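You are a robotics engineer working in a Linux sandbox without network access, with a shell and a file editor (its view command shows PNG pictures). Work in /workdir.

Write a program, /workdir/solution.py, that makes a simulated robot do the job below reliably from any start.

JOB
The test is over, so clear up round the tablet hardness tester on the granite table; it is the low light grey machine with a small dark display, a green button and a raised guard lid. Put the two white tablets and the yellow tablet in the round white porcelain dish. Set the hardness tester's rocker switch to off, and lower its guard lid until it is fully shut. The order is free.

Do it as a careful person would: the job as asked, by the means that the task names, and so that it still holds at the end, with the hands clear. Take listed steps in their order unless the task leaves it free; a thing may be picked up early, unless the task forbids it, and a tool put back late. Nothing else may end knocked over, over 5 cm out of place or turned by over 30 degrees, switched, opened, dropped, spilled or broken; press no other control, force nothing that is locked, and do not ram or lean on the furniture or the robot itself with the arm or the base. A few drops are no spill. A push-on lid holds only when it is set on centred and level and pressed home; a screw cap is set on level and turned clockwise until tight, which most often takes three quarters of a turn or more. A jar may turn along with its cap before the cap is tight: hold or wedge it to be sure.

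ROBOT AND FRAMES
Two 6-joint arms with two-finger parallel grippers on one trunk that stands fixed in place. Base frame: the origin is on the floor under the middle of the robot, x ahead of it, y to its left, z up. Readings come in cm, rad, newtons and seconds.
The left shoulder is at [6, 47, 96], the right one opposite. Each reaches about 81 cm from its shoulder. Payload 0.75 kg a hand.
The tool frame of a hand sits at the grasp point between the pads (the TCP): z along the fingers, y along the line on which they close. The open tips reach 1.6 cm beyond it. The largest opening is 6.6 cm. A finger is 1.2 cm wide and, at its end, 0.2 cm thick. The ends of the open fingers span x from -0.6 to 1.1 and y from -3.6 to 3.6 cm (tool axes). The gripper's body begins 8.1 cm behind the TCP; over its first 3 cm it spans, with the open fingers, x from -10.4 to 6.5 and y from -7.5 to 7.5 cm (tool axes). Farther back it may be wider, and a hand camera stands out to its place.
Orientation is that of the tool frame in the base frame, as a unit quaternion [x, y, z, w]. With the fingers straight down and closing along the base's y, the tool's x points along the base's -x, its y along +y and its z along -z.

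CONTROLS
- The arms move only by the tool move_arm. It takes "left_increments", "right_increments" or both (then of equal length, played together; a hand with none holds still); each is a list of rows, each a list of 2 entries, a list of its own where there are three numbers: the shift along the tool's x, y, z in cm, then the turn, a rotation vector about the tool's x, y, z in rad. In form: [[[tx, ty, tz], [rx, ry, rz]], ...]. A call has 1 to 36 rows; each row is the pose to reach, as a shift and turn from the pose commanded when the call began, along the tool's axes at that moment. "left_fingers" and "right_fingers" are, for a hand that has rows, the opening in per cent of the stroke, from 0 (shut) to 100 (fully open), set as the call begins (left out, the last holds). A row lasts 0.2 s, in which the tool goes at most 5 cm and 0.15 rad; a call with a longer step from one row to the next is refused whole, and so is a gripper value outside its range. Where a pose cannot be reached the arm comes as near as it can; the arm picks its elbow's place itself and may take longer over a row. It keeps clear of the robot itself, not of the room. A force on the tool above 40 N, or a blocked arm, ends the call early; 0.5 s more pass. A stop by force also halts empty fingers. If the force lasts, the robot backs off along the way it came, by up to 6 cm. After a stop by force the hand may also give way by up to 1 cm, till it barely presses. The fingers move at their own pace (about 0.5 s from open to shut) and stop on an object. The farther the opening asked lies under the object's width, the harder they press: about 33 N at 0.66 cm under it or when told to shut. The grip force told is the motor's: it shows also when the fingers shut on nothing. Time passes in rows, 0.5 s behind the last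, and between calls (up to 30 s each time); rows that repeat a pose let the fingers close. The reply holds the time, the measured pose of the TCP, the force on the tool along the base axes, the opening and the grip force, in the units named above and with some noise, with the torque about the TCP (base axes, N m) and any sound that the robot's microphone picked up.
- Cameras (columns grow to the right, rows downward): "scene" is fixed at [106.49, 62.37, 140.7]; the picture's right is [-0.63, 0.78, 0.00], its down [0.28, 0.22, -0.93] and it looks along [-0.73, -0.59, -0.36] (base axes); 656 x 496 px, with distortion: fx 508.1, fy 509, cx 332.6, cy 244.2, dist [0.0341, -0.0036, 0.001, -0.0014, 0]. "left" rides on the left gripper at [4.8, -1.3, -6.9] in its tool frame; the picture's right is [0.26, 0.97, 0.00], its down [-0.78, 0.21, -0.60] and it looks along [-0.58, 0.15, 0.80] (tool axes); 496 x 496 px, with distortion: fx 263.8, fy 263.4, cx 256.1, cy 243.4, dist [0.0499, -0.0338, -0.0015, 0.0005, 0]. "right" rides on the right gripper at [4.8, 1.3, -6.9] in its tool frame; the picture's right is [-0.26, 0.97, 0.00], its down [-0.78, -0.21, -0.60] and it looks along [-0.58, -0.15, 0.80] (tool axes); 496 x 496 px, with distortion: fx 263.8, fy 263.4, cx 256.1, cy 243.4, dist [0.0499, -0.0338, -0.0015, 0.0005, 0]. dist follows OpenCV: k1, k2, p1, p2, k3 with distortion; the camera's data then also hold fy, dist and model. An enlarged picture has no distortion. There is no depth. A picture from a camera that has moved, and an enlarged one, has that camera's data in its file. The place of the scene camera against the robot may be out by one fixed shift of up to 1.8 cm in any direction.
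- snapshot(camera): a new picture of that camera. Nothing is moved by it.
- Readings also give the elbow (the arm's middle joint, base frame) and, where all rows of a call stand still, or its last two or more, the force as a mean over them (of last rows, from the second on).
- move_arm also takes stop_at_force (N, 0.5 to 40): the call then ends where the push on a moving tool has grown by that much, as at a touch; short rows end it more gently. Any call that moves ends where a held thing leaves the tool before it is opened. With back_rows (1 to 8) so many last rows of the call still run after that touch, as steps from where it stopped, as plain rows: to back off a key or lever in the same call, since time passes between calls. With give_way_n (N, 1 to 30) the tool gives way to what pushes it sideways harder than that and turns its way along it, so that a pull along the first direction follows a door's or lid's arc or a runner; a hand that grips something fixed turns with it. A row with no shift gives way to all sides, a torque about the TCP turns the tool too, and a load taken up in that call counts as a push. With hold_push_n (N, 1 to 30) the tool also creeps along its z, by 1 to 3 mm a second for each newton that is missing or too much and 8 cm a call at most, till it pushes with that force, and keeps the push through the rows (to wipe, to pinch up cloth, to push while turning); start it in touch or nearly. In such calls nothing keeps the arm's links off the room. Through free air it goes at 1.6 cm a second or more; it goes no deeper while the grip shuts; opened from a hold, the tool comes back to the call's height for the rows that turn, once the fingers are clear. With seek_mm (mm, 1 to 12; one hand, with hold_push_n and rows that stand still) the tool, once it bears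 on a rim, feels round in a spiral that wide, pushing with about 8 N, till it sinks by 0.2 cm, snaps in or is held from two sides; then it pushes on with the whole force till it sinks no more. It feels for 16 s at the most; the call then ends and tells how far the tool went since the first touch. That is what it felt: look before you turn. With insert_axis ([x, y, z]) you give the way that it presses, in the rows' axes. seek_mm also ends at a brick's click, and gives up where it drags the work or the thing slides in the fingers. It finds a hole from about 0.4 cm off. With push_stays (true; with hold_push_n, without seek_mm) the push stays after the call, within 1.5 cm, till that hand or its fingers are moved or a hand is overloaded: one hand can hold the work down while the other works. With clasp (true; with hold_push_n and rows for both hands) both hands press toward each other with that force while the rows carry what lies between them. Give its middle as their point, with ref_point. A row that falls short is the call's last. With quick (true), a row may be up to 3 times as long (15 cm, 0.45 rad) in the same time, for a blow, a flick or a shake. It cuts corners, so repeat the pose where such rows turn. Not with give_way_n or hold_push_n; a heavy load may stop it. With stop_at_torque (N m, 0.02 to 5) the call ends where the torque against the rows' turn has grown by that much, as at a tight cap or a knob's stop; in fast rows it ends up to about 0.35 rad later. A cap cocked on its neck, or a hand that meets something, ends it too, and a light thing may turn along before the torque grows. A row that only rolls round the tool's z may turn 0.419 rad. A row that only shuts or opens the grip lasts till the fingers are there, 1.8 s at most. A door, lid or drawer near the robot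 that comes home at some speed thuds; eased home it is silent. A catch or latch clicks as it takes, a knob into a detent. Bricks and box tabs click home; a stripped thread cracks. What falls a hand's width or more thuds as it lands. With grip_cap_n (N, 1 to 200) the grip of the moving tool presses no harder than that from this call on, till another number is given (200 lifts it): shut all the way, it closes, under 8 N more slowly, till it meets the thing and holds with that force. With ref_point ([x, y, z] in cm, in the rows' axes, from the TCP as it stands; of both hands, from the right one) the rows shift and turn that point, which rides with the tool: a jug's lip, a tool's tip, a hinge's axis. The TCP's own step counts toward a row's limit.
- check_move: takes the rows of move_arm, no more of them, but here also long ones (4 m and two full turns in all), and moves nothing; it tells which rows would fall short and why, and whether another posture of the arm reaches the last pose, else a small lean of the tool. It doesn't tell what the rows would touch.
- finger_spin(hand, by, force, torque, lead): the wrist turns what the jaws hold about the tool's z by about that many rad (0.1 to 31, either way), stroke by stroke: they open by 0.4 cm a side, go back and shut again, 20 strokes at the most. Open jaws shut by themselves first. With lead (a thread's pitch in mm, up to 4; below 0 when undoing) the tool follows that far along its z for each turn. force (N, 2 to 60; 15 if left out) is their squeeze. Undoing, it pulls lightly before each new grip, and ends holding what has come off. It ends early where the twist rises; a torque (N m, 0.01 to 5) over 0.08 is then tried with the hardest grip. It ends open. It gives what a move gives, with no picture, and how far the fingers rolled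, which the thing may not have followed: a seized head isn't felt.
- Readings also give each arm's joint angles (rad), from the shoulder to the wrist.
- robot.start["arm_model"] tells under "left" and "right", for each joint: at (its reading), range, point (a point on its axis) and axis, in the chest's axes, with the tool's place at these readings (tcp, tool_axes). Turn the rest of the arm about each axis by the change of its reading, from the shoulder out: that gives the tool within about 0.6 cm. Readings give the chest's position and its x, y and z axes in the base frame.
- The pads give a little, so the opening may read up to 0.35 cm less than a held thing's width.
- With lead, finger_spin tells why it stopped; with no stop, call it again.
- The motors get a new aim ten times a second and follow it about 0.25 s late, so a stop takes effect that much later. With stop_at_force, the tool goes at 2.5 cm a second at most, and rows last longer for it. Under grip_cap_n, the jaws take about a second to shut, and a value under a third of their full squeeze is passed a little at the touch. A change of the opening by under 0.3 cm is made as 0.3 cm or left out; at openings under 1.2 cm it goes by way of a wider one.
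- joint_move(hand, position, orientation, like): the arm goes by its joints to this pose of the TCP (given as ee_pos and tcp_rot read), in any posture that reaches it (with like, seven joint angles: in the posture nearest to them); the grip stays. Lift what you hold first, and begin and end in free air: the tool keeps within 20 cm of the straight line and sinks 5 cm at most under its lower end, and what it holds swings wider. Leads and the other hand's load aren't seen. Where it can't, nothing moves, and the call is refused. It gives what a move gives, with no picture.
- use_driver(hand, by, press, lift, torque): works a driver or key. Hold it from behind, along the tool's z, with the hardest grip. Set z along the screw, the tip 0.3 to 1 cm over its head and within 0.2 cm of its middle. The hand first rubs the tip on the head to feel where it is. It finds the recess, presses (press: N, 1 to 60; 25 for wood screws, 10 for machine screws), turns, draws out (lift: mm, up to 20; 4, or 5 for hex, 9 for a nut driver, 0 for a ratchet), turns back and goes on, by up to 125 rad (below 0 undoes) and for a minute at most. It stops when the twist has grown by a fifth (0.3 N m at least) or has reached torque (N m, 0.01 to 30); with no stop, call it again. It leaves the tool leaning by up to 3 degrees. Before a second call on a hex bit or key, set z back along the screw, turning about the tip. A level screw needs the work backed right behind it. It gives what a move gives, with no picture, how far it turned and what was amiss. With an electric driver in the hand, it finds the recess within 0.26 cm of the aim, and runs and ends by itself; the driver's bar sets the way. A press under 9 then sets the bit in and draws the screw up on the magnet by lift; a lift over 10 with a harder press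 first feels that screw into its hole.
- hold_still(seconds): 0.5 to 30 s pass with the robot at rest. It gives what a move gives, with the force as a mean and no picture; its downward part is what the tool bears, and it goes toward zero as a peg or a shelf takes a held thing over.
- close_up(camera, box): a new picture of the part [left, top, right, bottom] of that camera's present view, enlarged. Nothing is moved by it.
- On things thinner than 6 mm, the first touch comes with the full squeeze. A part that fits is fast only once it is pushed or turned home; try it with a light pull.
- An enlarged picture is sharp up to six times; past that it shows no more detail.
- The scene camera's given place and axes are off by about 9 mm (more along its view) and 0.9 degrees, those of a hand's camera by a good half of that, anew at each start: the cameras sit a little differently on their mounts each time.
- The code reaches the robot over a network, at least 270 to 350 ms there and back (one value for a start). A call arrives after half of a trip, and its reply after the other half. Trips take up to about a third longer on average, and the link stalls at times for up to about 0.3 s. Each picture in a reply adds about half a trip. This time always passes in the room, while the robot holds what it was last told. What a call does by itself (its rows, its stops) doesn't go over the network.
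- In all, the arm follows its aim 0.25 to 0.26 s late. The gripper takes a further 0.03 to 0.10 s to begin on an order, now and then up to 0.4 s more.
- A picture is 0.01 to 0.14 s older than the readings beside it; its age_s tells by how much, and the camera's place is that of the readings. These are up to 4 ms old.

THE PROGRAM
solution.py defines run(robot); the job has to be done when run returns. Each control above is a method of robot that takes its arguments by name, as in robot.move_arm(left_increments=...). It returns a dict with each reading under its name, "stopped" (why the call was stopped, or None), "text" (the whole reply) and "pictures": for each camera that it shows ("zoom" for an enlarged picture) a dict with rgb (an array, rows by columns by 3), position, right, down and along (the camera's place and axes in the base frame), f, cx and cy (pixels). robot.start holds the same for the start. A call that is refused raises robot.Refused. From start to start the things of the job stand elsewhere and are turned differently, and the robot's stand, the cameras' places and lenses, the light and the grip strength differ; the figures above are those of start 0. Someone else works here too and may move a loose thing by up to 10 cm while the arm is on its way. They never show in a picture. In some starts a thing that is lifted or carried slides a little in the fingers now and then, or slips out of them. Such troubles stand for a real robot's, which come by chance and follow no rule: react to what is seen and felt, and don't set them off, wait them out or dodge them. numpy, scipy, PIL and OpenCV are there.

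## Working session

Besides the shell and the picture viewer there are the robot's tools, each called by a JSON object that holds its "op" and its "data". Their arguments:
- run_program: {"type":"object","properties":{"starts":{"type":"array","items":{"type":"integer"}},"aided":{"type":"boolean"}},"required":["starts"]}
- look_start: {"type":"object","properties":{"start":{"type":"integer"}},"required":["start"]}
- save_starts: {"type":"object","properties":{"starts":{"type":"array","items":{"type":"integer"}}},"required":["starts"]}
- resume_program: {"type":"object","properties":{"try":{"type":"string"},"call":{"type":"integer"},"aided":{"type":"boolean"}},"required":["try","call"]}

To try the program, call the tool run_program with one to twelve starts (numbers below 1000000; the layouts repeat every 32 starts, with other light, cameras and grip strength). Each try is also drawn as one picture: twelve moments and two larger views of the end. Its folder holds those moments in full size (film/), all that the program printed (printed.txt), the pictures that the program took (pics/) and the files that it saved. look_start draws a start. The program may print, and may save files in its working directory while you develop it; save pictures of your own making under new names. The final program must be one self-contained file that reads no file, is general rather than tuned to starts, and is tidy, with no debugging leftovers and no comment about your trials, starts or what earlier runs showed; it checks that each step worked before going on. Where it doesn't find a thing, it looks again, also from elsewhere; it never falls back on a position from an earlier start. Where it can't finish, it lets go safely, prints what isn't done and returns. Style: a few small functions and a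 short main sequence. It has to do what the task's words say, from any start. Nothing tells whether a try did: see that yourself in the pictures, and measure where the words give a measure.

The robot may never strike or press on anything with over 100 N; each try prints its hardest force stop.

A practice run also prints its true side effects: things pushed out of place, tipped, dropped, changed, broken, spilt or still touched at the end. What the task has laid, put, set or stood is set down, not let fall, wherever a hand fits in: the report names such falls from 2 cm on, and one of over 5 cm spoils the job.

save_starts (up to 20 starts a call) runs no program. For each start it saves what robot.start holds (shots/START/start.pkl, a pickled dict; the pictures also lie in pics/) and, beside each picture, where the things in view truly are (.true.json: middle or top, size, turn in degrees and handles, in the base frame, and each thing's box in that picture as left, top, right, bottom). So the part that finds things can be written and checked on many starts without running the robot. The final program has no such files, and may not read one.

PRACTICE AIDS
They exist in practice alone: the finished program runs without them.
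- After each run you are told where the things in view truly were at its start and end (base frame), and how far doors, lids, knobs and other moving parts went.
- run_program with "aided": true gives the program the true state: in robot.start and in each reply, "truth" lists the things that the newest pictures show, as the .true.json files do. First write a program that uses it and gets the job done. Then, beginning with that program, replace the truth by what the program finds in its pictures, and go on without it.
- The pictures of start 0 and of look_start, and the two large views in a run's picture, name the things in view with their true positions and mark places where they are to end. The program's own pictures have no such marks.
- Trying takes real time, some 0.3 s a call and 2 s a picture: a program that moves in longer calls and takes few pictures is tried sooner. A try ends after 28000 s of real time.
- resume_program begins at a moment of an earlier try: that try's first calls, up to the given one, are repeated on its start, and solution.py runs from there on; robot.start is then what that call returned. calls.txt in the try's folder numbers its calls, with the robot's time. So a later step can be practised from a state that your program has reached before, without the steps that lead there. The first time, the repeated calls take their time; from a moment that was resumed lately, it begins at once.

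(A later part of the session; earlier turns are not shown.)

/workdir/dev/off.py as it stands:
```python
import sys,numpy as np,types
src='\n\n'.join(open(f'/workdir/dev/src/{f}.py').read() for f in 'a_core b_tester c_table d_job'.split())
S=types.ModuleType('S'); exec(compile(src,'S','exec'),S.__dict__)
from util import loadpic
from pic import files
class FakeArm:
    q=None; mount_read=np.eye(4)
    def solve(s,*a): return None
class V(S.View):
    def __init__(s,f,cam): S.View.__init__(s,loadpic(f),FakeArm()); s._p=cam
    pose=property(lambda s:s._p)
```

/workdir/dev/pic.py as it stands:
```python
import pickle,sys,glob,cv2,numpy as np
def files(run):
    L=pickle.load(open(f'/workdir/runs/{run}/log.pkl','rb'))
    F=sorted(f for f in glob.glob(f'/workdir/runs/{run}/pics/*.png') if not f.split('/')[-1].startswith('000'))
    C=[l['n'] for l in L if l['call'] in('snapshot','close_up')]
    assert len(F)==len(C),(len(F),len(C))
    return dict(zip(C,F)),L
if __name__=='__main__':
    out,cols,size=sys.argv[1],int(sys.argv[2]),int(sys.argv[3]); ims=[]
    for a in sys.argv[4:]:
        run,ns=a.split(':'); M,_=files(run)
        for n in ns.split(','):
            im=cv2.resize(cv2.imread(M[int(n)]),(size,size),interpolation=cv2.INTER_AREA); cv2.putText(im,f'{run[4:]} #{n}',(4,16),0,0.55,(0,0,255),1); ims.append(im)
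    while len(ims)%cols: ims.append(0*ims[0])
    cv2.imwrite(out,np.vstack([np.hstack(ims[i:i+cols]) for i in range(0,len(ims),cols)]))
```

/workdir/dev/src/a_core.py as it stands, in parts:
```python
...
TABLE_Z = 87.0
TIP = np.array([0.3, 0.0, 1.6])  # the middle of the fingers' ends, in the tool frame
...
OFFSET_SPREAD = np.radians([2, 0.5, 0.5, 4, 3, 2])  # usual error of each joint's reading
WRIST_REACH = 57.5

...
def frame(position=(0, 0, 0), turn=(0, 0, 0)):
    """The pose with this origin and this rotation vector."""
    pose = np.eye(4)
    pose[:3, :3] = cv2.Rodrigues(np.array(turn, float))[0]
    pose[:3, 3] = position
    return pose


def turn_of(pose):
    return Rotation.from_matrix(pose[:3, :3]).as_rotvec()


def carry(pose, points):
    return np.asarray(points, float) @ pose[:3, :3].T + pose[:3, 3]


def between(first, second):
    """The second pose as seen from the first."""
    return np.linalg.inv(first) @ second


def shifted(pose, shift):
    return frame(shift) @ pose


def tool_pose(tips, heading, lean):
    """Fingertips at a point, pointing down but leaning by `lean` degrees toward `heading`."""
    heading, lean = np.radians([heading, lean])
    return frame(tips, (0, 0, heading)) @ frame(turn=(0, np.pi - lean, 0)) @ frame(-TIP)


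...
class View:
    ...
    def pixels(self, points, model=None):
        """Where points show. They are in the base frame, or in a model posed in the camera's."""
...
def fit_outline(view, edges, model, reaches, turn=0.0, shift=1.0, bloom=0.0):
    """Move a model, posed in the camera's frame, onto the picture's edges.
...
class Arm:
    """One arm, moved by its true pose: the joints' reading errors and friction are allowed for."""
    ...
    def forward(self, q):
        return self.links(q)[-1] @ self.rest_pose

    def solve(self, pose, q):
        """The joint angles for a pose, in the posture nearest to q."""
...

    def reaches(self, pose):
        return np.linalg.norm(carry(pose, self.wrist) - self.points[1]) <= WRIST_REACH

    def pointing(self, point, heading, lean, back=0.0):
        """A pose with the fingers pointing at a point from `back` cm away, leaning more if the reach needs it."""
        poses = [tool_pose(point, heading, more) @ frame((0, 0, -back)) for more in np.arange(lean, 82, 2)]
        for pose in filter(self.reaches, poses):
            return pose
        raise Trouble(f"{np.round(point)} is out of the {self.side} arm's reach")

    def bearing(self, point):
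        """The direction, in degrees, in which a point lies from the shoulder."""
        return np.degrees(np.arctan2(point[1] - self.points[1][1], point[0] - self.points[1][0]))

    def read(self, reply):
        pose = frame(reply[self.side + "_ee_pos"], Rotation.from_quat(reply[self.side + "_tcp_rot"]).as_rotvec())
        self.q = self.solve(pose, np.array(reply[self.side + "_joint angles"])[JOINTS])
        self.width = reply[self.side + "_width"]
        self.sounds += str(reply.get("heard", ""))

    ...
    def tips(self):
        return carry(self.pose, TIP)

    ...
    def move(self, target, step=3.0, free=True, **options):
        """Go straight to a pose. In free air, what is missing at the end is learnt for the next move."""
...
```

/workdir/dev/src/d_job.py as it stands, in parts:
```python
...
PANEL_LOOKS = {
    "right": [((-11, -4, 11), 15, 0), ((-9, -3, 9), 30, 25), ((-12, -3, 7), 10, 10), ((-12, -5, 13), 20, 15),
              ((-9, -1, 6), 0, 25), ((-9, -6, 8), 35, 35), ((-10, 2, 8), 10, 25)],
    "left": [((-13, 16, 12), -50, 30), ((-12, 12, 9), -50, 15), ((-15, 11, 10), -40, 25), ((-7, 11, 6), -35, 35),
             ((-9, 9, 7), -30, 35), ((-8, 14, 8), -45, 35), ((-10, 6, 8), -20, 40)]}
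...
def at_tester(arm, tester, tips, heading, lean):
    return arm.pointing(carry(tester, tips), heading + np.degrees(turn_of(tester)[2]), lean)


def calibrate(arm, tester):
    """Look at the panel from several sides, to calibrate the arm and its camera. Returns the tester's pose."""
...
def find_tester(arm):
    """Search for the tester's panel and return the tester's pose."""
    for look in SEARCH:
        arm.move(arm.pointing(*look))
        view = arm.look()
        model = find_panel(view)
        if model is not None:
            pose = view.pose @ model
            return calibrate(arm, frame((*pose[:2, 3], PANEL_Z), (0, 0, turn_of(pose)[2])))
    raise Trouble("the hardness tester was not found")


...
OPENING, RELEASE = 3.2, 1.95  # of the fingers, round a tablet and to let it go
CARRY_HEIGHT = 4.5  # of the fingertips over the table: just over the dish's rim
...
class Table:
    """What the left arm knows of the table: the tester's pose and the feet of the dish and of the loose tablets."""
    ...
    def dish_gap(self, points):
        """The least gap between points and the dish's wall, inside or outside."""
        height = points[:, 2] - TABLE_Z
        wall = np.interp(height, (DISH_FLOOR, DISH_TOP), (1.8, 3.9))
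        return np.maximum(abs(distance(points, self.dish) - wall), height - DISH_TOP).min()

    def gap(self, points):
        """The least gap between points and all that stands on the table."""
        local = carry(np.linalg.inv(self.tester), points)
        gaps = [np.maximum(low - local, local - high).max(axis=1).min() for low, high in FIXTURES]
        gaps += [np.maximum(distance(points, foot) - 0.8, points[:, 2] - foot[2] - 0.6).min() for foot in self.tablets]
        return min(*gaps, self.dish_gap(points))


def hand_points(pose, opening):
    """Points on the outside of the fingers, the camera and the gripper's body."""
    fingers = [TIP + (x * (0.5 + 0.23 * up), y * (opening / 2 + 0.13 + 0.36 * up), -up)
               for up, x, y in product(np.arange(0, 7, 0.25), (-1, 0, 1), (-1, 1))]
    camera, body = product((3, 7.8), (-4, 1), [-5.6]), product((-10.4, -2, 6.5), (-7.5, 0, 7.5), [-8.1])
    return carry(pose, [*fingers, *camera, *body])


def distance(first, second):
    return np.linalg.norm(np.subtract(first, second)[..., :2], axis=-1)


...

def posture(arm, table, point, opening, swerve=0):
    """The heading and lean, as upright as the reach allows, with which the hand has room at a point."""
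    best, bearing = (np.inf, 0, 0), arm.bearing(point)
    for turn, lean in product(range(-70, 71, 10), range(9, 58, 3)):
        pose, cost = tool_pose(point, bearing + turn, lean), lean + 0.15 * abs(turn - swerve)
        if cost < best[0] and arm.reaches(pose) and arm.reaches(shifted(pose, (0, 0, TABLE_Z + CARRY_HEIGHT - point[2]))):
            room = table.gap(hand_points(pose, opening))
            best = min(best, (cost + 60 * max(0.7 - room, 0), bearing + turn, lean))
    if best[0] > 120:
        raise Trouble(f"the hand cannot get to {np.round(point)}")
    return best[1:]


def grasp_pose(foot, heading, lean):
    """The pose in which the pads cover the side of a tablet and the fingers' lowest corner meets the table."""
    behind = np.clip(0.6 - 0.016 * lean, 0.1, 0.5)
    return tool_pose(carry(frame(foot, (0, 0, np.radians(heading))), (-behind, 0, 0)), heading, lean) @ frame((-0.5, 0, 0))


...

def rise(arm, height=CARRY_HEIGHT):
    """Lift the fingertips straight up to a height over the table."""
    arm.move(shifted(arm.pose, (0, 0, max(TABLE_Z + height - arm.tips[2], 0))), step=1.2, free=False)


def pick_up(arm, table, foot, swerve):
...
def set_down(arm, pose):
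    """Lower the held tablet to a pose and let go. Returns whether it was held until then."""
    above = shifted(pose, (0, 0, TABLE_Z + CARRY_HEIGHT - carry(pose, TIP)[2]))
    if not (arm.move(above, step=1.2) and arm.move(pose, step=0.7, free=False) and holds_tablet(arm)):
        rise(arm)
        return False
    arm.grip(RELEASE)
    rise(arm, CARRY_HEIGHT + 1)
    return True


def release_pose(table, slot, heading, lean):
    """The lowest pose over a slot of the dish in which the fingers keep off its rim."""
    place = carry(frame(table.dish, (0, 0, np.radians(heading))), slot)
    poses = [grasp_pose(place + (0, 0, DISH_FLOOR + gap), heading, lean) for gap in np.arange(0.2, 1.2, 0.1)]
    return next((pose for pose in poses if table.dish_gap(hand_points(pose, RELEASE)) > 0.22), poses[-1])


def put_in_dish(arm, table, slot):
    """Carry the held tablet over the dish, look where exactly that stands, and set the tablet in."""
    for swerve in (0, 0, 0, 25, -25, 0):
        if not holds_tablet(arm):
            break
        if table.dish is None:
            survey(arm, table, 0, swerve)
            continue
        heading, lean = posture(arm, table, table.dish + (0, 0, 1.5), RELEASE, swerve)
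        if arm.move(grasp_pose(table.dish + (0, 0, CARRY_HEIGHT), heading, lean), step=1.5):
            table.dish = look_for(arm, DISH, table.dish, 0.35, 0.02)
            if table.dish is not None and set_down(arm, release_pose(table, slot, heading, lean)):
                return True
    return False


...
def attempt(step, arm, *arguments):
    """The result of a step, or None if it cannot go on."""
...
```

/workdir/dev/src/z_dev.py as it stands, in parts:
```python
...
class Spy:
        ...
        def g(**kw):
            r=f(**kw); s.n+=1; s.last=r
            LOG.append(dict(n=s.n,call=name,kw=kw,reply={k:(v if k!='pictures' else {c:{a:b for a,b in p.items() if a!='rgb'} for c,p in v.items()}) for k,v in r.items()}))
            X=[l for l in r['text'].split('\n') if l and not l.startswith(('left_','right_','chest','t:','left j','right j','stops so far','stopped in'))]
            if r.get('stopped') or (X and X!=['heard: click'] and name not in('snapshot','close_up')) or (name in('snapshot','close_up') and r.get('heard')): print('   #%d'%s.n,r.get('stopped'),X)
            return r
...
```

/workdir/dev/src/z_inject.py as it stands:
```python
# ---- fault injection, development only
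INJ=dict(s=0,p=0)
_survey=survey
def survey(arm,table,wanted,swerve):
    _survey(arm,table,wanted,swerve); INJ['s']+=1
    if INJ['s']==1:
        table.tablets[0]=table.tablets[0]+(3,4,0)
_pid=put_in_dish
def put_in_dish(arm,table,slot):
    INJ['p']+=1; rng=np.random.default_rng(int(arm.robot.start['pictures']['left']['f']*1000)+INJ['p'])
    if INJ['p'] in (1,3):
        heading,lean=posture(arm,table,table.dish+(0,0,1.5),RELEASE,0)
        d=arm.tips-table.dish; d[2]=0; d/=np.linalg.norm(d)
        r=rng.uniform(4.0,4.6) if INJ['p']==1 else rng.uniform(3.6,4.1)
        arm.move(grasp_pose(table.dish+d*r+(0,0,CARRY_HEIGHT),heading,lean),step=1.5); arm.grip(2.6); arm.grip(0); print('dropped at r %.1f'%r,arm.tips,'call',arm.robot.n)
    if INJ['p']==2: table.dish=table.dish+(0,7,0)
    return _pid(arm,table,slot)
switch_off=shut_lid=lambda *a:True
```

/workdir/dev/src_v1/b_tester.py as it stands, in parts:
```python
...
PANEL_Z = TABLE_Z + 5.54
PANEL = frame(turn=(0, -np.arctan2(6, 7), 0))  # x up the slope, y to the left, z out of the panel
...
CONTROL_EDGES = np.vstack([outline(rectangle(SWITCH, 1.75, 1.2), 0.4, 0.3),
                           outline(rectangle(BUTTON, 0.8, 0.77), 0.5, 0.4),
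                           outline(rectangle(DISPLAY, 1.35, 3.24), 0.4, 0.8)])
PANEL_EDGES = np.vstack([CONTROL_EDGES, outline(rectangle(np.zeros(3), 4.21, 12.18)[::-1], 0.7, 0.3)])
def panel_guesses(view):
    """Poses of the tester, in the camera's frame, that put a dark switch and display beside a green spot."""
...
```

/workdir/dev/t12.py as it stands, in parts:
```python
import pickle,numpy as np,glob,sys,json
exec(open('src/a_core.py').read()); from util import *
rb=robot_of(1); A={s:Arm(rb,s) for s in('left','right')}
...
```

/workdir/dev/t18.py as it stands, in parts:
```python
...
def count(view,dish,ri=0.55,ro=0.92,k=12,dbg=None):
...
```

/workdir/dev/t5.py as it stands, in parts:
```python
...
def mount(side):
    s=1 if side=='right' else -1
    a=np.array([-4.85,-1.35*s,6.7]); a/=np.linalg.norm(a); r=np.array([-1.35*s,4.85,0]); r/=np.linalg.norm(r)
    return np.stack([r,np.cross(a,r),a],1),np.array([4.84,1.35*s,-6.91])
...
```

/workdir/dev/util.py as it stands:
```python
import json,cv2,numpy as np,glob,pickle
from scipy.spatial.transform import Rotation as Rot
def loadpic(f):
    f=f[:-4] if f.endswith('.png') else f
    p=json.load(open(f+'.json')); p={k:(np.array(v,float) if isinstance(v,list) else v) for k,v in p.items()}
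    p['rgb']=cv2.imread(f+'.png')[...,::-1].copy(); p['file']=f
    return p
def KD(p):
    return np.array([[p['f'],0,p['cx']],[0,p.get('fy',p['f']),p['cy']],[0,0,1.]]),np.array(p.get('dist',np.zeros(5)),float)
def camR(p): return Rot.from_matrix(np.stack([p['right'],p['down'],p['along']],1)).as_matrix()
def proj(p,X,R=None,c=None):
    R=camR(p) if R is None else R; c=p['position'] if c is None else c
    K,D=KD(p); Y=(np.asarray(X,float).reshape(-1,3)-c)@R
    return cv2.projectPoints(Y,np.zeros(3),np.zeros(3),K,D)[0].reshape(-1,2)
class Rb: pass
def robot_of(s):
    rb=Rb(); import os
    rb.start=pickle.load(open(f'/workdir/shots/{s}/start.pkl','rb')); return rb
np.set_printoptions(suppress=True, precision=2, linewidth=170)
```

View /workdir/runs/016_start62/film.png

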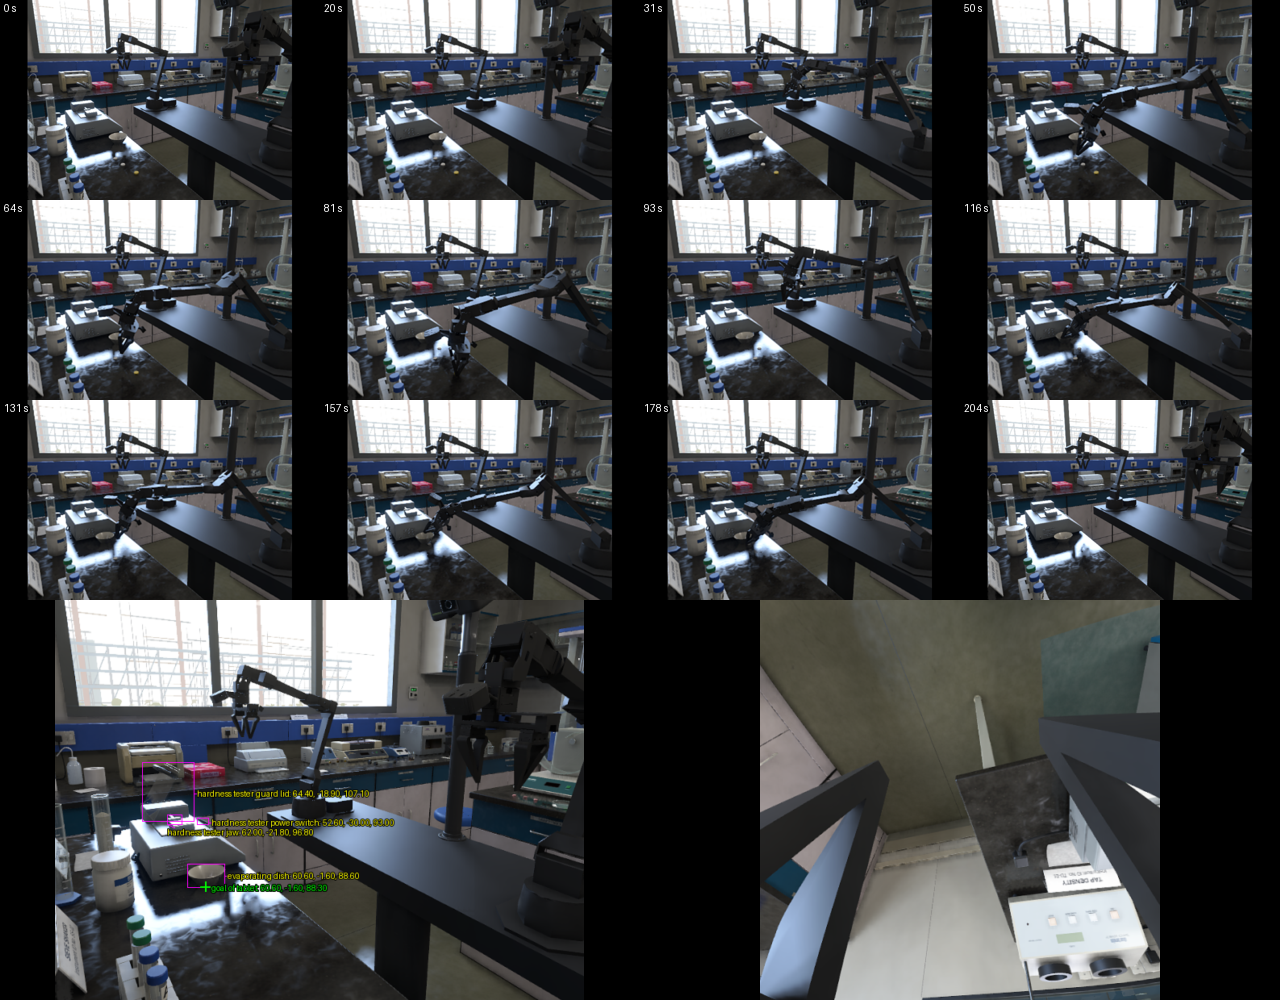

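```bash
cd /workdir/dev; python3 - <<'E'
import cv2,numpy as np
F=['02_31s','03_50s','04_64s','05_81s']
I=[cv2.imread(f'/workdir/runs/016_start62/film/{f}.png') for f in F]; print(I[0].shape)
h,w=I[0].shape[:2]
cv2.imwrite('m1.png',np.hstack([cv2.resize(i[int(.5*h):int(.9*h),int(.17*w):int(.47*w)],(380,380),interpolation=cv2.INTER_CUBIC) for i in I]))
cv2.imwrite('m1.png',np.vstack([cv2.imread('m1.png'),cv2.imread('m0.png')]))
E
```

```text
(400, 640, 3)
```

View /workdir/dev/m1.png

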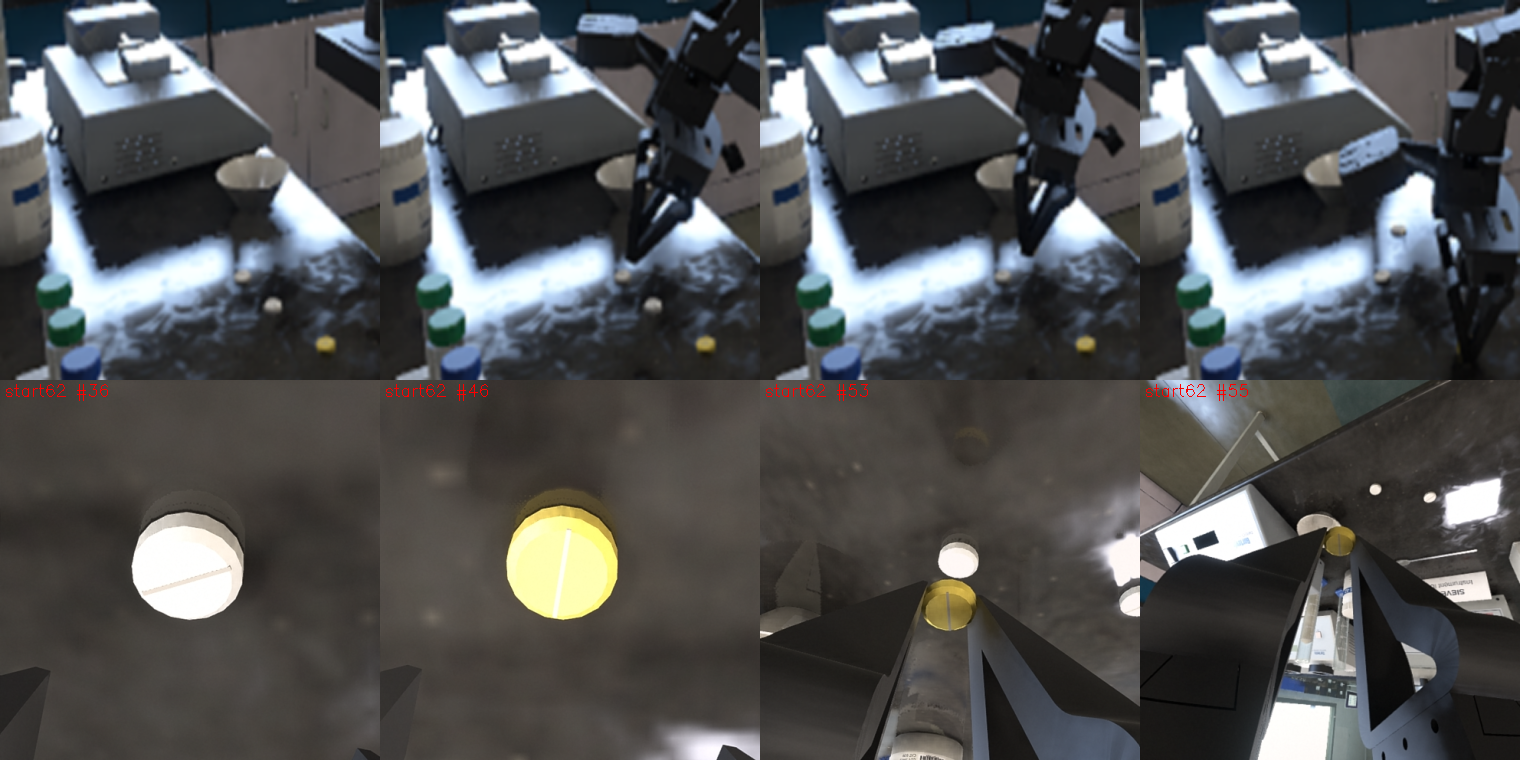

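```bash
cd /workdir/dev; cat > t21.py <<'E'
from off import *
from util import robot_of
import json,glob
arm=S.Arm(robot_of(0),'left')
D={'tablet':[], 'dish':[]}
for s in range(32):
    T={}
    for f in glob.glob(f'/workdir/shots/{s}/pics/*.true.json'):
        for t in json.load(open(f))['things']: T[(t['name'],tuple(t['centre']))]=t
    for t in T.values():
        for k in D:
            if t['name'].endswith(k): D[k].append(S.distance(t['centre'],(6,47,0)))
for k in D: print(k,np.sort(D[k])[-8:])
table=S.Table(S.frame((52.47,-20,S.PANEL_Z)))
for d in (50,60,64,68,71,73,75,76,77,78):
    a=np.radians(-38); table.dish=np.array([6+d*np.cos(a),47+d*np.sin(a),87])
    try: h,l=S.posture(arm,table,table.dish+(0,0,1.5),S.RELEASE)
    except S.Trouble as e: print(d,e); continue
    out=[]
    for slot in S.SLOTS:
        place=S.carry(S.frame(table.dish,(0,0,np.radians(h))),slot)
        G=np.arange(0.2,3.5,0.1)
        out.append(next((g for g in G if table.dish_gap(S.hand_points(S.grasp_pose(place+(0,0,0.4+g),h,l),S.RELEASE))>0.22),9))
    print(d,round(h),l,np.array(out))
E
python3 t21.py
cat > t22.py <<'E'
from off import *
from util import robot_of
import glob,pickle
A={s:S.Arm(robot_of(0),s) for s in('left','right')}
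for d in sorted(glob.glob(sys.argv[1])):
    L=pickle.load(open(d+'/log.pkl','rb')); R=[]
    for l in L:
        if l['call']=='move_arm' and l.get('free'):
            a=A[l['side']]; e=np.linalg.norm(S.carry(a.forward(l['q']),a.wrist)-a.points[1]); R.append((np.linalg.norm(l['reply'][l['side']+'_force']),e,l['side'][0]))
    print(d[-7:],*['%s %.0f@%.1f'%(s,f,e) for f,e,s in sorted(R)[-3:]],end=' | ')
E
python3 t22.py '/workdir/runs/01[35]_*'
```

```text
tablet [60.84 62.72 62.95 63.58 63.98 64.07 64.51 66.14]
dish [62.01 62.26 62.53 64.18 64.19 65.07 66.42 67.42]
50 -38 9 [0.3 0.8 0.8]
60 -38 15 [0.3 0.8 0.8]
64 -38 27 [0.2 0.9 0.9]
68 -38 36 [0.2 1.4 1.4]
71 -38 45 [0.8 1.8 1.8]
73 -38 51 [1.3 2.1 2.1]
75 the hand cannot get to [65.  1. 88.]
76 the hand cannot get to [66.  0. 88.]
77 the hand cannot get to [67. -0. 88.]
78 the hand cannot get to [67. -1. 88.]
start42 l 26@56.5 l 28@57.5 l 29@57.5 | start43 l 27@57.4 r 29@57.1 r 29@55.7 | start44 l 32@58.3 l 34@57.0 l 34@56.8 | start45 r 27@56.4 r 28@55.1 r 29@55.1 | start46 l 27@56.3 r 27@55.4 l 27@56.4 | start47 r 30@56.9 r 31@55.5 r 31@56.8 | start48 l 33@56.0 l 33@57.5 l 35@58.4 | start49 l 32@57.5 l 34@56.1 l 35@58.7 | start50 l 30@57.6 l 31@56.5 l 32@56.9 | start51 l 28@56.5 l 29@57.2 l 29@57.1 | start52 l 32@56.4 l 33@58.0 l 33@56.1 | start53 l 30@57.0 l 30@57.0 l 31@55.6 | start54 l 30@57.0 l 30@56.8 l 31@57.4 | start55 l 30@57.0 l 32@58.4 l 32@57.2 | start56 r 31@57.5 l 31@56.3 l 31@56.0 | start57 r 29@57.2 r 30@56.5 r 30@57.0 | start58 l 28@54.6 r 28@55.1 r 28@57.4 | start59 r 28@56.5 l 29@56.9 r 29@57.1 | start60 r 31@57.5 r 33@56.4 r 33@58.0 | start61 r 26@57.0 l 29@57.3 r 29@55.7 | start62 l 33@56.6 l 34@58.1 l 34@57.0 | start63 l 29@57.3 l 32@56.4 l 32@56.8 | start76 l 32@56.7 l 32@56.8 l 32@58.2 | start82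 r 31@56.1 r 32@56.0 l 34@58.8 | 
```

```bash
cd /workdir/dev; python3 - <<'E'
def sub(f,a,b):
    s=open('/workdir/dev/src/'+f).read(); assert s.count(a)==1,(f,a); open('/workdir/dev/src/'+f,'w').write(s.replace(a,b))
sub('a_core.py','''    def reaches(self, pose):
        return np.linalg.norm(carry(pose, self.wrist) - self.points[1]) <= WRIST_REACH
''','''    def overreach(self, pose):
        return max(np.linalg.norm(carry(pose, self.wrist) - self.points[1]) - WRIST_REACH, 0)
''')
sub('a_core.py','''        poses = [tool_pose(point, heading, more) @ frame((0, 0, -back)) for more in np.arange(lean, 82, 2)]
        for pose in filter(self.reaches, poses):
            return pose
''','''        for more in np.arange(lean, 82, 2):
            pose = tool_pose(point, heading, more) @ frame((0, 0, -back))
            if not self.overreach(pose):
                return pose
''')
sub('a_core.py','WRIST_REACH = 57.5','WRIST_REACH = 57.5  # from the shoulder; 3 cm farther out the arm is straight')
sub('d_job.py','''    best, bearing = (np.inf, 0, 0), arm.bearing(point)
    for turn, lean in product(range(-70, 71, 10), range(9, 58, 3)):
        pose, cost = tool_pose(point, bearing + turn, lean), lean + 0.15 * abs(turn - swerve)
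        if cost < best[0] and arm.reaches(pose) and arm.reaches(shifted(pose, (0, 0, TABLE_Z + CARRY_HEIGHT - point[2]))):
            room = table.gap(hand_points(pose, opening))
            best = min(best, (cost + 60 * max(0.7 - room, 0), bearing + turn, lean))
    if best[0] > 120:
''','''    best, bearing = (np.inf, 0, 0), arm.bearing(point)
    for turn, lean in product(range(-70, 71, 10), range(9, 58, 3)):
        pose = tool_pose(point, bearing + turn, lean)
        overreach = arm.overreach(raised(pose))
        cost = lean + 0.15 * abs(turn - swerve) + 20 * overreach
        if cost < best[0] and overreach < 2:
            points = hand_points(pose, opening)
            room = table.gap(points)
            if min(room, points[:, 2].min() - TABLE_Z) > -0.3:
                best = min(best, (cost + 60 * max(0.7 - room, 0), bearing + turn, lean))
    if best[0] == np.inf:
''')
sub('d_job.py','''def rise(arm, height=CARRY_HEIGHT):
    """Lift the fingertips straight up to a height over the table."""
    arm.move(shifted(arm.pose, (0, 0, max(TABLE_Z + height - arm.tips[2], 0))), step=1.2, free=False)
''','''def rise(arm, height=CARRY_HEIGHT):
    """Lift the hand straight up, going on if a slipping tablet stops the call."""
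    pose = raised(arm.pose, height)
    return arm.move(pose, step=1.2, free=False) or arm.move(pose, step=1.2, free=False)
''')
sub('d_job.py','''def posture(''','''def raised(pose, height=CARRY_HEIGHT):
    """The pose lifted until its fingertips are at least so high over the table."""
    return shifted(pose, (0, 0, max(TABLE_Z + height - carry(pose, TIP)[2], 0)))


def posture(''')
sub('d_job.py','''    above = shifted(pose, (0, 0, TABLE_Z + CARRY_HEIGHT - carry(pose, TIP)[2]))
    if not (arm.move(above, step=1.2)''','''    if not (arm.move(raised(pose), step=1.2)''')
sub('d_job.py','np.arange(0.2, 1.2, 0.1)','np.arange(0.2, 2.5, 0.1)')
sub('d_job.py','table.dish + (0, 0, 1.5), RELEASE','table.dish + (0, 0, 2.2), RELEASE')
sub('d_job.py','''            return calibrate(arm, frame((*pose[:2, 3], PANEL_Z), (0, 0, turn_of(pose)[2])))
''','''            tester = attempt(calibrate, arm, frame((*pose[:2, 3], PANEL_Z), (0, 0, turn_of(pose)[2])))
            if tester is not None:
                return tester
''')
E
sed -i 's/table.dish+(0,0,1.5)/table.dish+(0,0,2.2)/' t21.py src/z_inject.py; python3 t21.py | tail -10
cat > t23.py <<'E'
import glob,pickle,sys,numpy as np
for d in sorted(glob.glob(sys.argv[1])):
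    L=pickle.load(open(d+'/log.pkl','rb')); o={'left':'','right':''}
    for l in L:
        if 'panel' in l: o[l['side']]+=('+' if l['panel'] is not None else '-')+('' if l.get('camcal',(1,))[0] else '!')
    Z=[x[2] for l in L if l['call']=='close_up' for k,p,x,m in l.get('meas',[]) if x is not None and k==3]
    print(d.split('start')[1],o['right'],o['left'],'z%.1f..%.1f'%(min(Z)-87,max(Z)-87) if Z else '',end=' | ')
E
python3 t23.py '/workdir/runs/01[135]_*'
```

```text
50 -38 9 [0.3 0.8 0.8]
60 -38 15 [0.3 0.8 0.8]
64 -38 24 [0.2 0.8 0.8]
68 -38 36 [0.2 1.4 1.4]
71 -38 42 [0.6 1.7 1.7]
73 -38 51 [1.3 2.1 2.1]
75 -38 57 [1.7 2.4 2.4]
76 -38 57 [1.7 2.4 2.4]
77 the hand cannot get to [67. -0. 89.]
78 the hand cannot get to [67. -1. 89.]
34 +++++ -++---+ z-0.3..-0.0 | 35 +++++ --+---+ z-0.2..-0.0 | 36 +++++ --+---+ z-0.1..0.0 | 37 +++++ +++- z-0.2..0.1 | 38 +++++ -++-+ z-0.0..0.3 | 39 +++++ -+++ z0.2..0.3 | 40 +++++ +++- z0.1..0.3 | 41 +++++ -++---+ z-0.2..-0.1 | 42 +++++ -++---+ z-0.3..0.3 | 43 +++++ -++-+ z-0.1..0.1 | 44 +++++ -++---+ z-0.2..0.1 | 45 +++++ -++---+ z-0.7..-0.3 | 46 +++++ -++-+ z-0.3..-0.0 | 47 +++++ -++-+ z-0.1..0.3 | 48 +++++ -++---+ z-0.1..0.1 | 49 +++++ --+---+ z-0.2..-0.0 | 50 +++++ +++- z-0.1..0.6 | 51 +++++ +++- z-0.4..-0.1 | 52 +++++ +++- z-0.2..0.0 | 53 +++++ +++- z-0.2..0.0 | 54 +++++ --+---+ z-0.4..0.0 | 55 +++++ -++---+ z-0.3..-0.0 | 56 +++++ +++- z-0.3..-0.0 | 57 +++++ --+---+ z-0.0..0.1 | 58 +++++ -++-+ z-0.1..0.1 | 59 +++++ -++---+ z-0.3..-0.1 | 60 +++++ -++---+ z-0.3..-0.0 | 61 +++++ -++---+ z-0.7..0.2 | 62 +++++ +++- z-0.4..-0.0 | 63 +++++ +++- z-0.3..0.1 | 76 +++++ -++-+ z0.2..0.5 | 82 +++++ -++---- z-0.2..0.3 | 
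```

```bash
cd /workdir/dev; python3 - <<'E'
import os
from pic import files
A=[]
for run in ('015_start54','015_start57','015_start82'):
    M,L=files(run); A.append(run+':'+','.join(str(l['n']) for l in L if 'panel' in l and l['side']=='left'))
os.system('python3 pic.py m0.png 7 230 '+' '.join(A))
E
```

```text
(no output)
```

View /workdir/dev/m0.png

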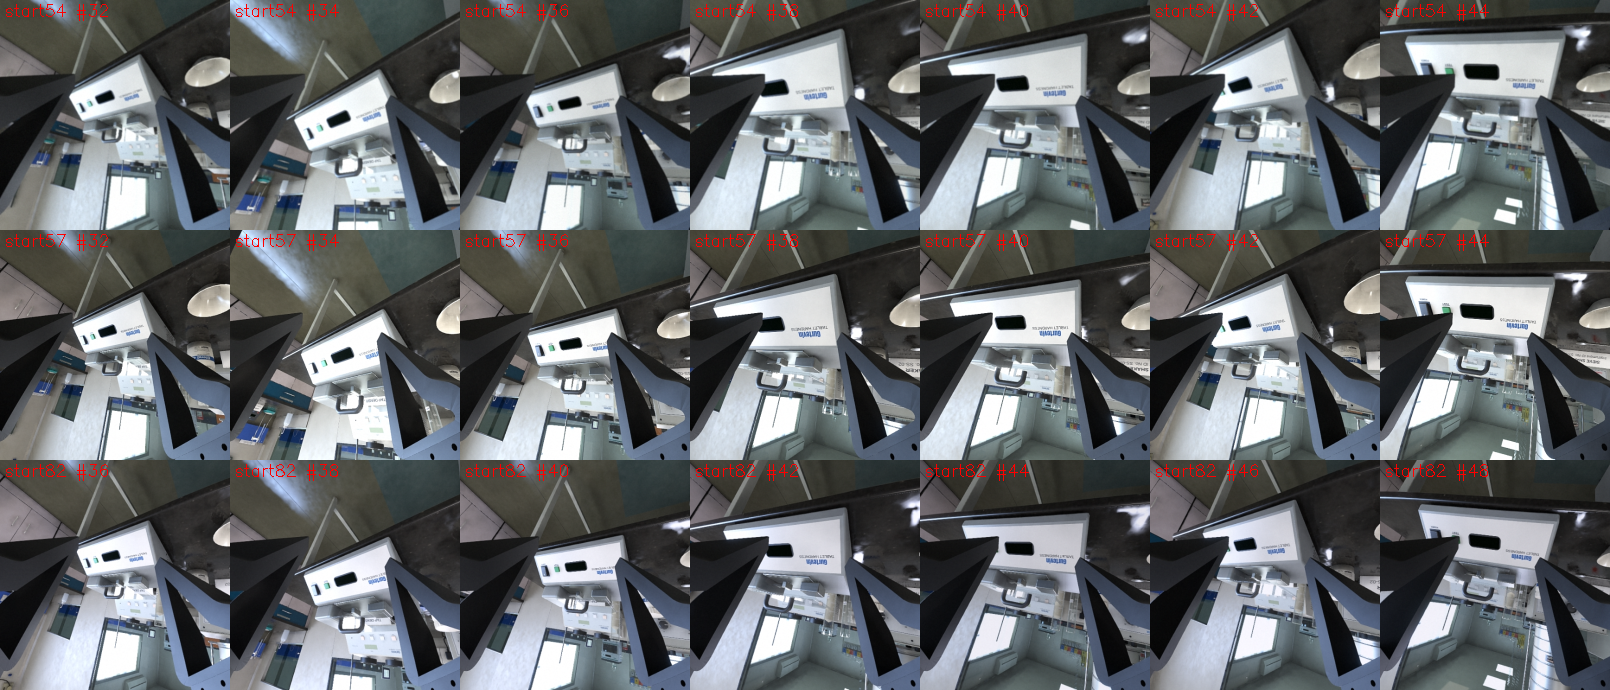

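```bash
cd /workdir/dev; cat > t24.py <<'E'
from off import *
import glob,cv2
for d in sorted(glob.glob(sys.argv[1])):
    run=d.split('/')[-1]; M,L=files(run); out=[]
    for l in [l for l in L if 'panel' in l and l['side']=='left'][:3]:
        v=V(M[l['n']],l['cam']); G=S.panel_guesses(v); g=v.rgb[...,1]-v.rgb[...,[0,2]].max(axis=2)
        s=''
        for model in G[:1]:
            ppc=v.focal[0]/np.linalg.norm(model[:3,3])
            model,_=S.fit_outline(v,S.CONTROL_EDGES,model,[0.6*ppc,3],turn=0.03)
            model,met=S.fit_outline(v,S.PANEL_EDGES,model,[0.6*ppc,4,2.5,2],turn=0.1,bloom=0.3)
            s='%.2f/%.2f'%(met[:len(S.CONTROL_EDGES)].mean(),met[len(S.CONTROL_EDGES):].mean())
        out.append('%s g%d,%d %s'%('+' if l['panel'] is not None else '-',(g[150:330,130:260]>22).sum(),(g[150:330,130:260]>12).sum(),s))
    print(run,*out,sep='   ')
E
python3 t24.py '/workdir/runs/015_*'
```

```text
015_start54   - g0,18    - g21,71 0.60/0.49   + g84,122 0.84/0.74
015_start55   - g7,27    + g25,59 0.76/0.62   + g99,144 0.85/0.68
015_start56   + g40,114 0.76/0.75   + g125,178 0.74/0.72   + g133,164 0.93/0.77
015_start57   - g15,40    - g41,83 0.60/0.34   + g107,136 0.84/0.68
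015_start58   - g15,40    + g33,106 0.78/0.66   + g111,151 0.85/0.71
015_start59   - g11,42    + g42,130 0.73/0.78   + g104,139 0.91/0.75
015_start60   - g12,43    + g47,126 0.66/0.72   + g108,136 0.90/0.70
015_start61   - g6,40    + g36,104 0.65/0.60   + g84,116 0.84/0.75
015_start62   + g18,44 0.78/0.64   + g31,96 0.68/0.80   + g95,128 0.89/0.82
015_start63   + g18,39 0.76/0.66   + g31,71 0.78/0.74   + g105,146 0.91/0.84
015_start76   - g7,31    + g26,63 0.66/0.59   + g72,121 0.84/0.70
015_start82   - g5,24    + g17,44 0.73/0.68   + g65,102 0.91/0.64
```

```bash
cd /workdir/dev; cat > t25.py <<'E'
from off import *
from util import robot_of
import cv2,itertools,glob,pickle
from scipy.ndimage import distance_transform_edt,map_coordinates
arm=S.Arm(robot_of(0),'left'); pic=robot_of(0).start['pictures']['left']
mask=np.ones((496,496),np.uint8)
cv2.fillPoly(mask,[np.array([(168,157),(0,178),(0,470),(150,205)]),np.array([(372,208),(496,312),(496,496),(440,496),(362,235)])],0); mask[:2]=mask[-2:]=0; mask[:,:2]=mask[:,-2:]=0
dt=distance_transform_edt(mask)-distance_transform_edt(1-mask)
class W(S.View):
    def __init__(s): s.focal=np.array([pic['f'],pic['fy']]); s.centre=np.array([pic['cx'],pic['cy']]); s.dist=np.array(pic['dist'])
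w=W(); stands=[S.frame((x,y,S.PANEL_Z)) for x,y in((47.47,-5),(52.47,-10),(52.47,-20))]
C=S.CONTROL_EDGES.mean(1); O=S.PANEL_EDGES[len(C):].mean(1); sw=S.carry(S.PANEL,S.SWITCH)
def ev(look):
    out=[]
    for t in stands:
        p=S.at_tester(arm,t,*look); m=np.linalg.inv(p@arm.mount)@t
        f=lambda P:map_coordinates(dt,w.pixels(P,m).T[::-1],order=1,cval=-50)
        c=np.linalg.inv(m)[:3,3]-sw
        out.append((f(C).min(),(f(O)>12).mean(),np.degrees(np.arccos(c@S.PANEL[:3,2]/np.linalg.norm(c))),np.linalg.norm(c),np.degrees(np.arccos(-p[2,2]))))
    return np.array(out)
if __name__=='__main__':
    for l in S.PANEL_LOOKS['left']: print(l,*ev(l).round(1))
    R=[]
    for x,y,z,h,l in itertools.product((-17,-14,-11,-8),(-4,-1,2,5,8,11),(5,8,11,14),(-60,-50,-40,-30,-20),(10,25,40)):
        try: e=ev(((x,y,z),h,l))
        except S.Trouble: continue
        if e[:,0].min()>28 and e[:,1].min()>0.7 and e[:,2].max()<48: R.append((((x,y,z),h,l),e))
    print(len(R)); pickle.dump(R,open('looks.pkl','wb'))
    for l,e in R[::max(1,len(R)//30)]: print(l,*e.round(1))
E
python3 t25.py
```

```text
((-13, 16, 12), -50, 30) [24.7  0.9 51.  40.6 30. ] [24.7  0.9 51.  40.6 30. ] [23.3  0.9 51.3 40.6 32. ]
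((-12, 12, 9), -50, 15) [49.2  0.9 48.3 35.2 15. ] [47.5  0.9 48.6 35.3 17. ] [29.9  0.9 52.1 36.  37. ]
((-15, 11, 10), -40, 25) [27.2  0.9 44.5 36.7 25. ] [27.2  0.9 44.5 36.7 25. ] [16.7  0.8 46.9 37.  39. ]
((-7, 11, 6), -35, 35) [-44.    0.8  55.2  30.7  35. ] [-44.    0.8  55.2  30.7  35. ] [-15.    0.8  57.6  30.8  47. ]
((-9, 9, 7), -30, 35) [-36.8   0.8  49.1  30.2  35. ] [-36.8   0.8  49.1  30.2  35. ] [11.6  0.9 52.9 30.2 53. ]
((-8, 14, 8), -45, 35) [-27.2   0.7  56.7  35.   35. ] [-27.2   0.7  56.7  35.   35. ] [-27.6   0.7  57.1  35.   37. ]
((-10, 6, 8), -20, 40) [-13.1   0.8  42.1  28.5  40. ] [-13.1   0.8  42.1  28.5  40. ] [-50.    0.5  51.3  27.1  76. ]
75
((-17, 2, 8), -30, 10) [42.6  0.8 31.7 31.2 16. ] [28.1  0.9 35.9 31.9 34. ] [63.6  0.8 45.6 31.1 72. ]
((-17, 2, 8), -30, 40) [29.2  0.9 37.4 32.  40. ] [29.2  0.9 37.4 32.  40. ] [63.6  0.8 45.6 31.1 72. ]
((-17, 5, 8), -40, 25) [32.9  0.9 39.  33.4 25. ] [32.9  0.9 39.  33.4 25. ] [37.1  1.  44.9 33.7 51. ]
((-17, 5, 8), -30, 10) [53.5  0.8 34.5 32.3 10. ] [38.5  0.8 37.6 33.2 26. ] [37.   1.  44.9 33.3 58. ]
((-17, 5, 8), -30, 40) [28.4  0.9 40.7 33.5 40. ] [28.4  0.9 40.7 33.5 40. ] [37.   1.  44.9 33.3 58. ]
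((-17, 5, 11), -40, 25) [34.1  0.9 35.6 34.7 25. ] [34.9  0.9 36.4 34.8 29. ] [69.5  0.9 42.  34.6 55. ]
((-17, 5, 11), -30, 10) [47.5  0.8 31.7 34.  12. ] [32.   0.9 34.9 34.6 30. ] [66.3  1.  41.7 34.  62. ]
((-17, 5, 14), -50, 40) [48.6  0.8 37.3 36.3 40. ] [48.6  0.8 37.3 36.3 40. ] [77.   0.8 40.  35.9 54. ]
((-17, 5, 14), -40, 25) [42.4  0.9 32.7 36.3 25. ] [46.9  1.  34.2 36.3 33. ] [67.9  0.8 38.8 35.6 57. ]
((-17, 8, 8), -40, 10) [71.9  0.8 39.7 34.3 10. ] [63.8  0.8 41.1 34.8 18. ] [44.2  0.9 45.9 35.6 42. ]
((-17, 8, 8), -40, 40) [45.3  0.9 45.5 35.6 40. ] [45.3  0.9 45.5 35.6 40. ] [44.2  0.9 45.9 35.6 42. ]
((-17, 8, 11), -50, 25) [31.7  0.9 40.8 36.6 25. ] [31.7  0.9 40.8 36.6 25. ] [39.4  1.  44.3 36.8 43. ]
((-17, 8, 11), -40, 10) [66.8  0.8 36.6 35.7 10. ] [54.8  0.9 38.7 36.3 22. ] [40.7  1.  43.2 36.6 46. ]
((-17, 8, 11), -40, 40) [42.4  1.  42.1 36.7 40. ] [42.4  1.  42.1 36.7 40. ] [40.7  1.  43.2 36.6 46. ]
((-17, 8, 14), -50, 10) [43.8  0.8 35.4 37.5 10. ] [39.8  0.9 37.8 38.1 24. ] [66.5  1.  41.8 38.  46. ]
((-17, 8, 14), -50, 40) [52.1  1.  40.7 38.1 40. ] [52.1  1.  40.7 38.1 40. ] [66.5  1.  41.8 38.  46. ]
((-17, 8, 14), -40, 25) [48.8  0.9 36.4 37.9 25. ] [47.8  0.9 36.7 37.9 27. ] [54.9  1.  40.6 37.7 49. ]
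((-17, 11, 8), -40, 10) [57.2  1.  43.2 36.2 10. ] [55.3  1.  43.5 36.3 12. ] [34.   0.9 47.3 37.4 34. ]
((-17, 11, 11), -50, 10) [72.2  0.8 41.5 37.8 10. ] [67.   0.8 42.1 38.  14. ] [56.1  0.9 46.  38.8 36. ]
((-17, 11, 11), -50, 40) [56.9  0.9 46.8 38.9 40. ] [56.9  0.9 46.8 38.9 40. ] [56.9  0.9 46.8 38.9 40. ]
((-17, 11, 11), -40, 25) [38.6  0.9 42.5 38.3 25. ] [38.6  0.9 42.5 38.3 25. ] [29.5  0.9 44.6 38.6 37. ]
((-17, 11, 14), -60, 25) [34.   0.9 42.8 40.  25. ] [34.   0.9 42.8 40.  25. ] [43.   1.  45.3 40.2 39. ]
((-17, 11, 14), -50, 10) [68.1  0.9 39.  39.3 10. ] [59.4  0.9 40.5 39.8 20. ] [59.6  1.  43.9 40.1 40. ]
((-17, 11, 14), -50, 40) [59.6  1.  43.9 40.1 40. ] [59.6  1.  43.9 40.1 40. ] [59.6  1.  43.9 40.1 40. ]
((-14, 5, 8), -40, 25) [38.9  0.9 40.  31.3 25. ] [38.3  0.9 40.8 31.4 29. ] [44.9  0.9 46.4 31.5 53. ]
((-14, 5, 11), -60, 40) [36.3  0.8 43.5 33.  40. ] [36.3  0.8 43.5 33.  40. ] [67.2  0.7 46.1 32.7 52. ]
((-14, 5, 11), -40, 10) [47.   0.9 34.6 32.4 14. ] [45.3  0.9 38.  32.8 32. ] [69.2  0.8 43.6 32.3 58. ]
((-14, 5, 11), -40, 40) [40.9  1.  39.6 32.8 40. ] [40.9  1.  39.6 32.8 40. ] [69.2  0.8 43.6 32.3 58. ]
((-14, 8, 11), -50, 25) [47.9  0.9 42.2 34.8 25. ] [47.9  0.9 42.2 34.8 25. ] [56.4  1.  46.1 34.9 45. ]
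((-14, 8, 11), -40, 10) [47.5  0.9 38.  33.9 10. ] [32.3  0.9 40.7 34.6 26. ] [30.6  1.  44.8 34.6 48. ]
((-14, 8, 14), -60, 10) [31.9  0.9 38.8 36.1 12. ] [36.5  1.  41.7 36.5 28. ] [83.2  0.8 45.4 36.2 48. ]
((-14, 8, 14), -60, 40) [61.7  0.9 43.9 36.4 40. ] [61.7  0.9 43.9 36.4 40. ] [83.2  0.8 45.4 36.2 48. ]
((-14, 8, 14), -50, 25) [56.1  1.  39.4 36.3 25. ] [57.8  1.  40.1 36.4 29. ] [71.6  0.9 43.7 36.1 49. ]
((-14, 8, 14), -40, 10) [42.   0.9 35.8 35.7 12. ] [28.3  1.  38.5 36.1 30. ] [53.6  0.9 42.3 35.7 52. ]
((-14, 11, 14), -60, 10) [53.3  0.9 42.  37.9 10. ] [51.5  0.9 44.  38.4 22. ] [68.1  1.  47.5 38.5 42. ]
((-14, 11, 14), -60, 40) [64.1  1.  47.1 38.5 40. ] [64.1  1.  47.1 38.5 40. ] [68.1  1.  47.5 38.5 42. ]
((-14, 11, 14), -50, 25) [50.2  1.  42.9 38.3 25. ] [50.2  1.  42.9 38.3 25. ] [44.4  1.  45.9 38.3 43. ]
((-11, 8, 14), -50, 25) [42.5  1.  41.3 34.7 25. ] [37.7  1.  42.6 34.8 33. ] [44.3  0.7 46.2 34.2 53. ]
```

```bash
cd /workdir/dev; cat > t26.py <<'E'
from t25 import *
R=pickle.load(open('looks.pkl','rb')); R=[(l,e) for l,e in R if e[:,0].min()>33 and e[2,4]<=56]
print(len(R))
def J(pose,t):
    q=arm.solve(pose,arm.q); base=arm.forward(q)@arm.mount; model=np.linalg.inv(base)@t; cols=[]
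    for i in range(9):
        x=np.zeros(9); x[i]=1e-4
        e=S.between(S.frame((x[6],x[7],0))@t@S.frame(turn=(0,0,x[8])),arm.forward(q+x[:6])@arm.mount@model)
        cols.append(np.append(e[:3,3]/0.1,S.turn_of(e)/(0.006,0.015,0.006))/1e-4)
    return np.array(cols).T
G=[]
for p,l in (((50,30,87),9),((62,25,87),21),((60,45,87),15),((55,15,87),15)):
    q=arm.solve(S.tool_pose(p,arm.bearing(p),l),arm.q); b=arm.forward(q)
    g=np.array([np.append((arm.forward(q+1e-4*d)-b)[2,3],10*S.turn_of(arm.forward(q+1e-4*d)@np.linalg.inv(b))[:2])/1e-4 for d in np.eye(6)]).T
    G.append(np.hstack([g,np.zeros((3,3))]))
G=np.vstack(G); P=np.diag(np.append(1/S.OFFSET_SPREAD**2,[1e-6]*3))
info=lambda l:[(lambda j:j.T@j)(J(S.at_tester(arm,t,*l),t)) for t in stands]
I={l:info(l) for l,e in R}
def cost(Is): return np.array([np.sqrt(np.trace(G@np.linalg.inv(P+sum(i[k] for i in Is))@G.T)/4) for k in range(3)])
old=S.PANEL_LOOKS['left']; print('old',cost([info(old[i]) for i in(0,1,2)]),cost([info(old[i]) for i in(2,6)]))
sel=[]
for n in range(5):
    sel.append(min([l for l in I if l not in sel],key=lambda l:cost([I[x] for x in sel+[l]]).sum())); print(sel[-1],cost([I[x] for x in sel]),*dict(R)[sel[-1]].round(1))
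E
python3 t26.py
```

```text
50
old [0.15 0.15 0.15] [0.16 0.16 0.1 ]
((-14, 11, 14), -60, 10) [0.25 0.26 0.3 ] [53.3  0.9 42.  37.9 10. ] [51.5  0.9 44.  38.4 22. ] [68.1  1.  47.5 38.5 42. ]
((-17, 8, 8), -40, 40) [0.14 0.14 0.13] [45.3  0.9 45.5 35.6 40. ] [45.3  0.9 45.5 35.6 40. ] [44.2  0.9 45.9 35.6 42. ]
((-14, 11, 14), -60, 40) [0.1  0.1  0.11] [64.1  1.  47.1 38.5 40. ] [64.1  1.  47.1 38.5 40. ] [68.1  1.  47.5 38.5 42. ]
((-14, 5, 8), -40, 10) [0.09 0.09 0.09] [53.8  0.8 36.9 30.6 10. ] [38.2  0.9 40.6 31.4 28. ] [46.7  0.9 46.7 31.5 54. ]
((-17, 5, 8), -40, 10) [0.08 0.08 0.08] [50.5  0.7 35.9 32.6 10. ] [34.   0.9 38.8 33.3 24. ] [35.9  0.9 44.7 33.7 50. ]
```

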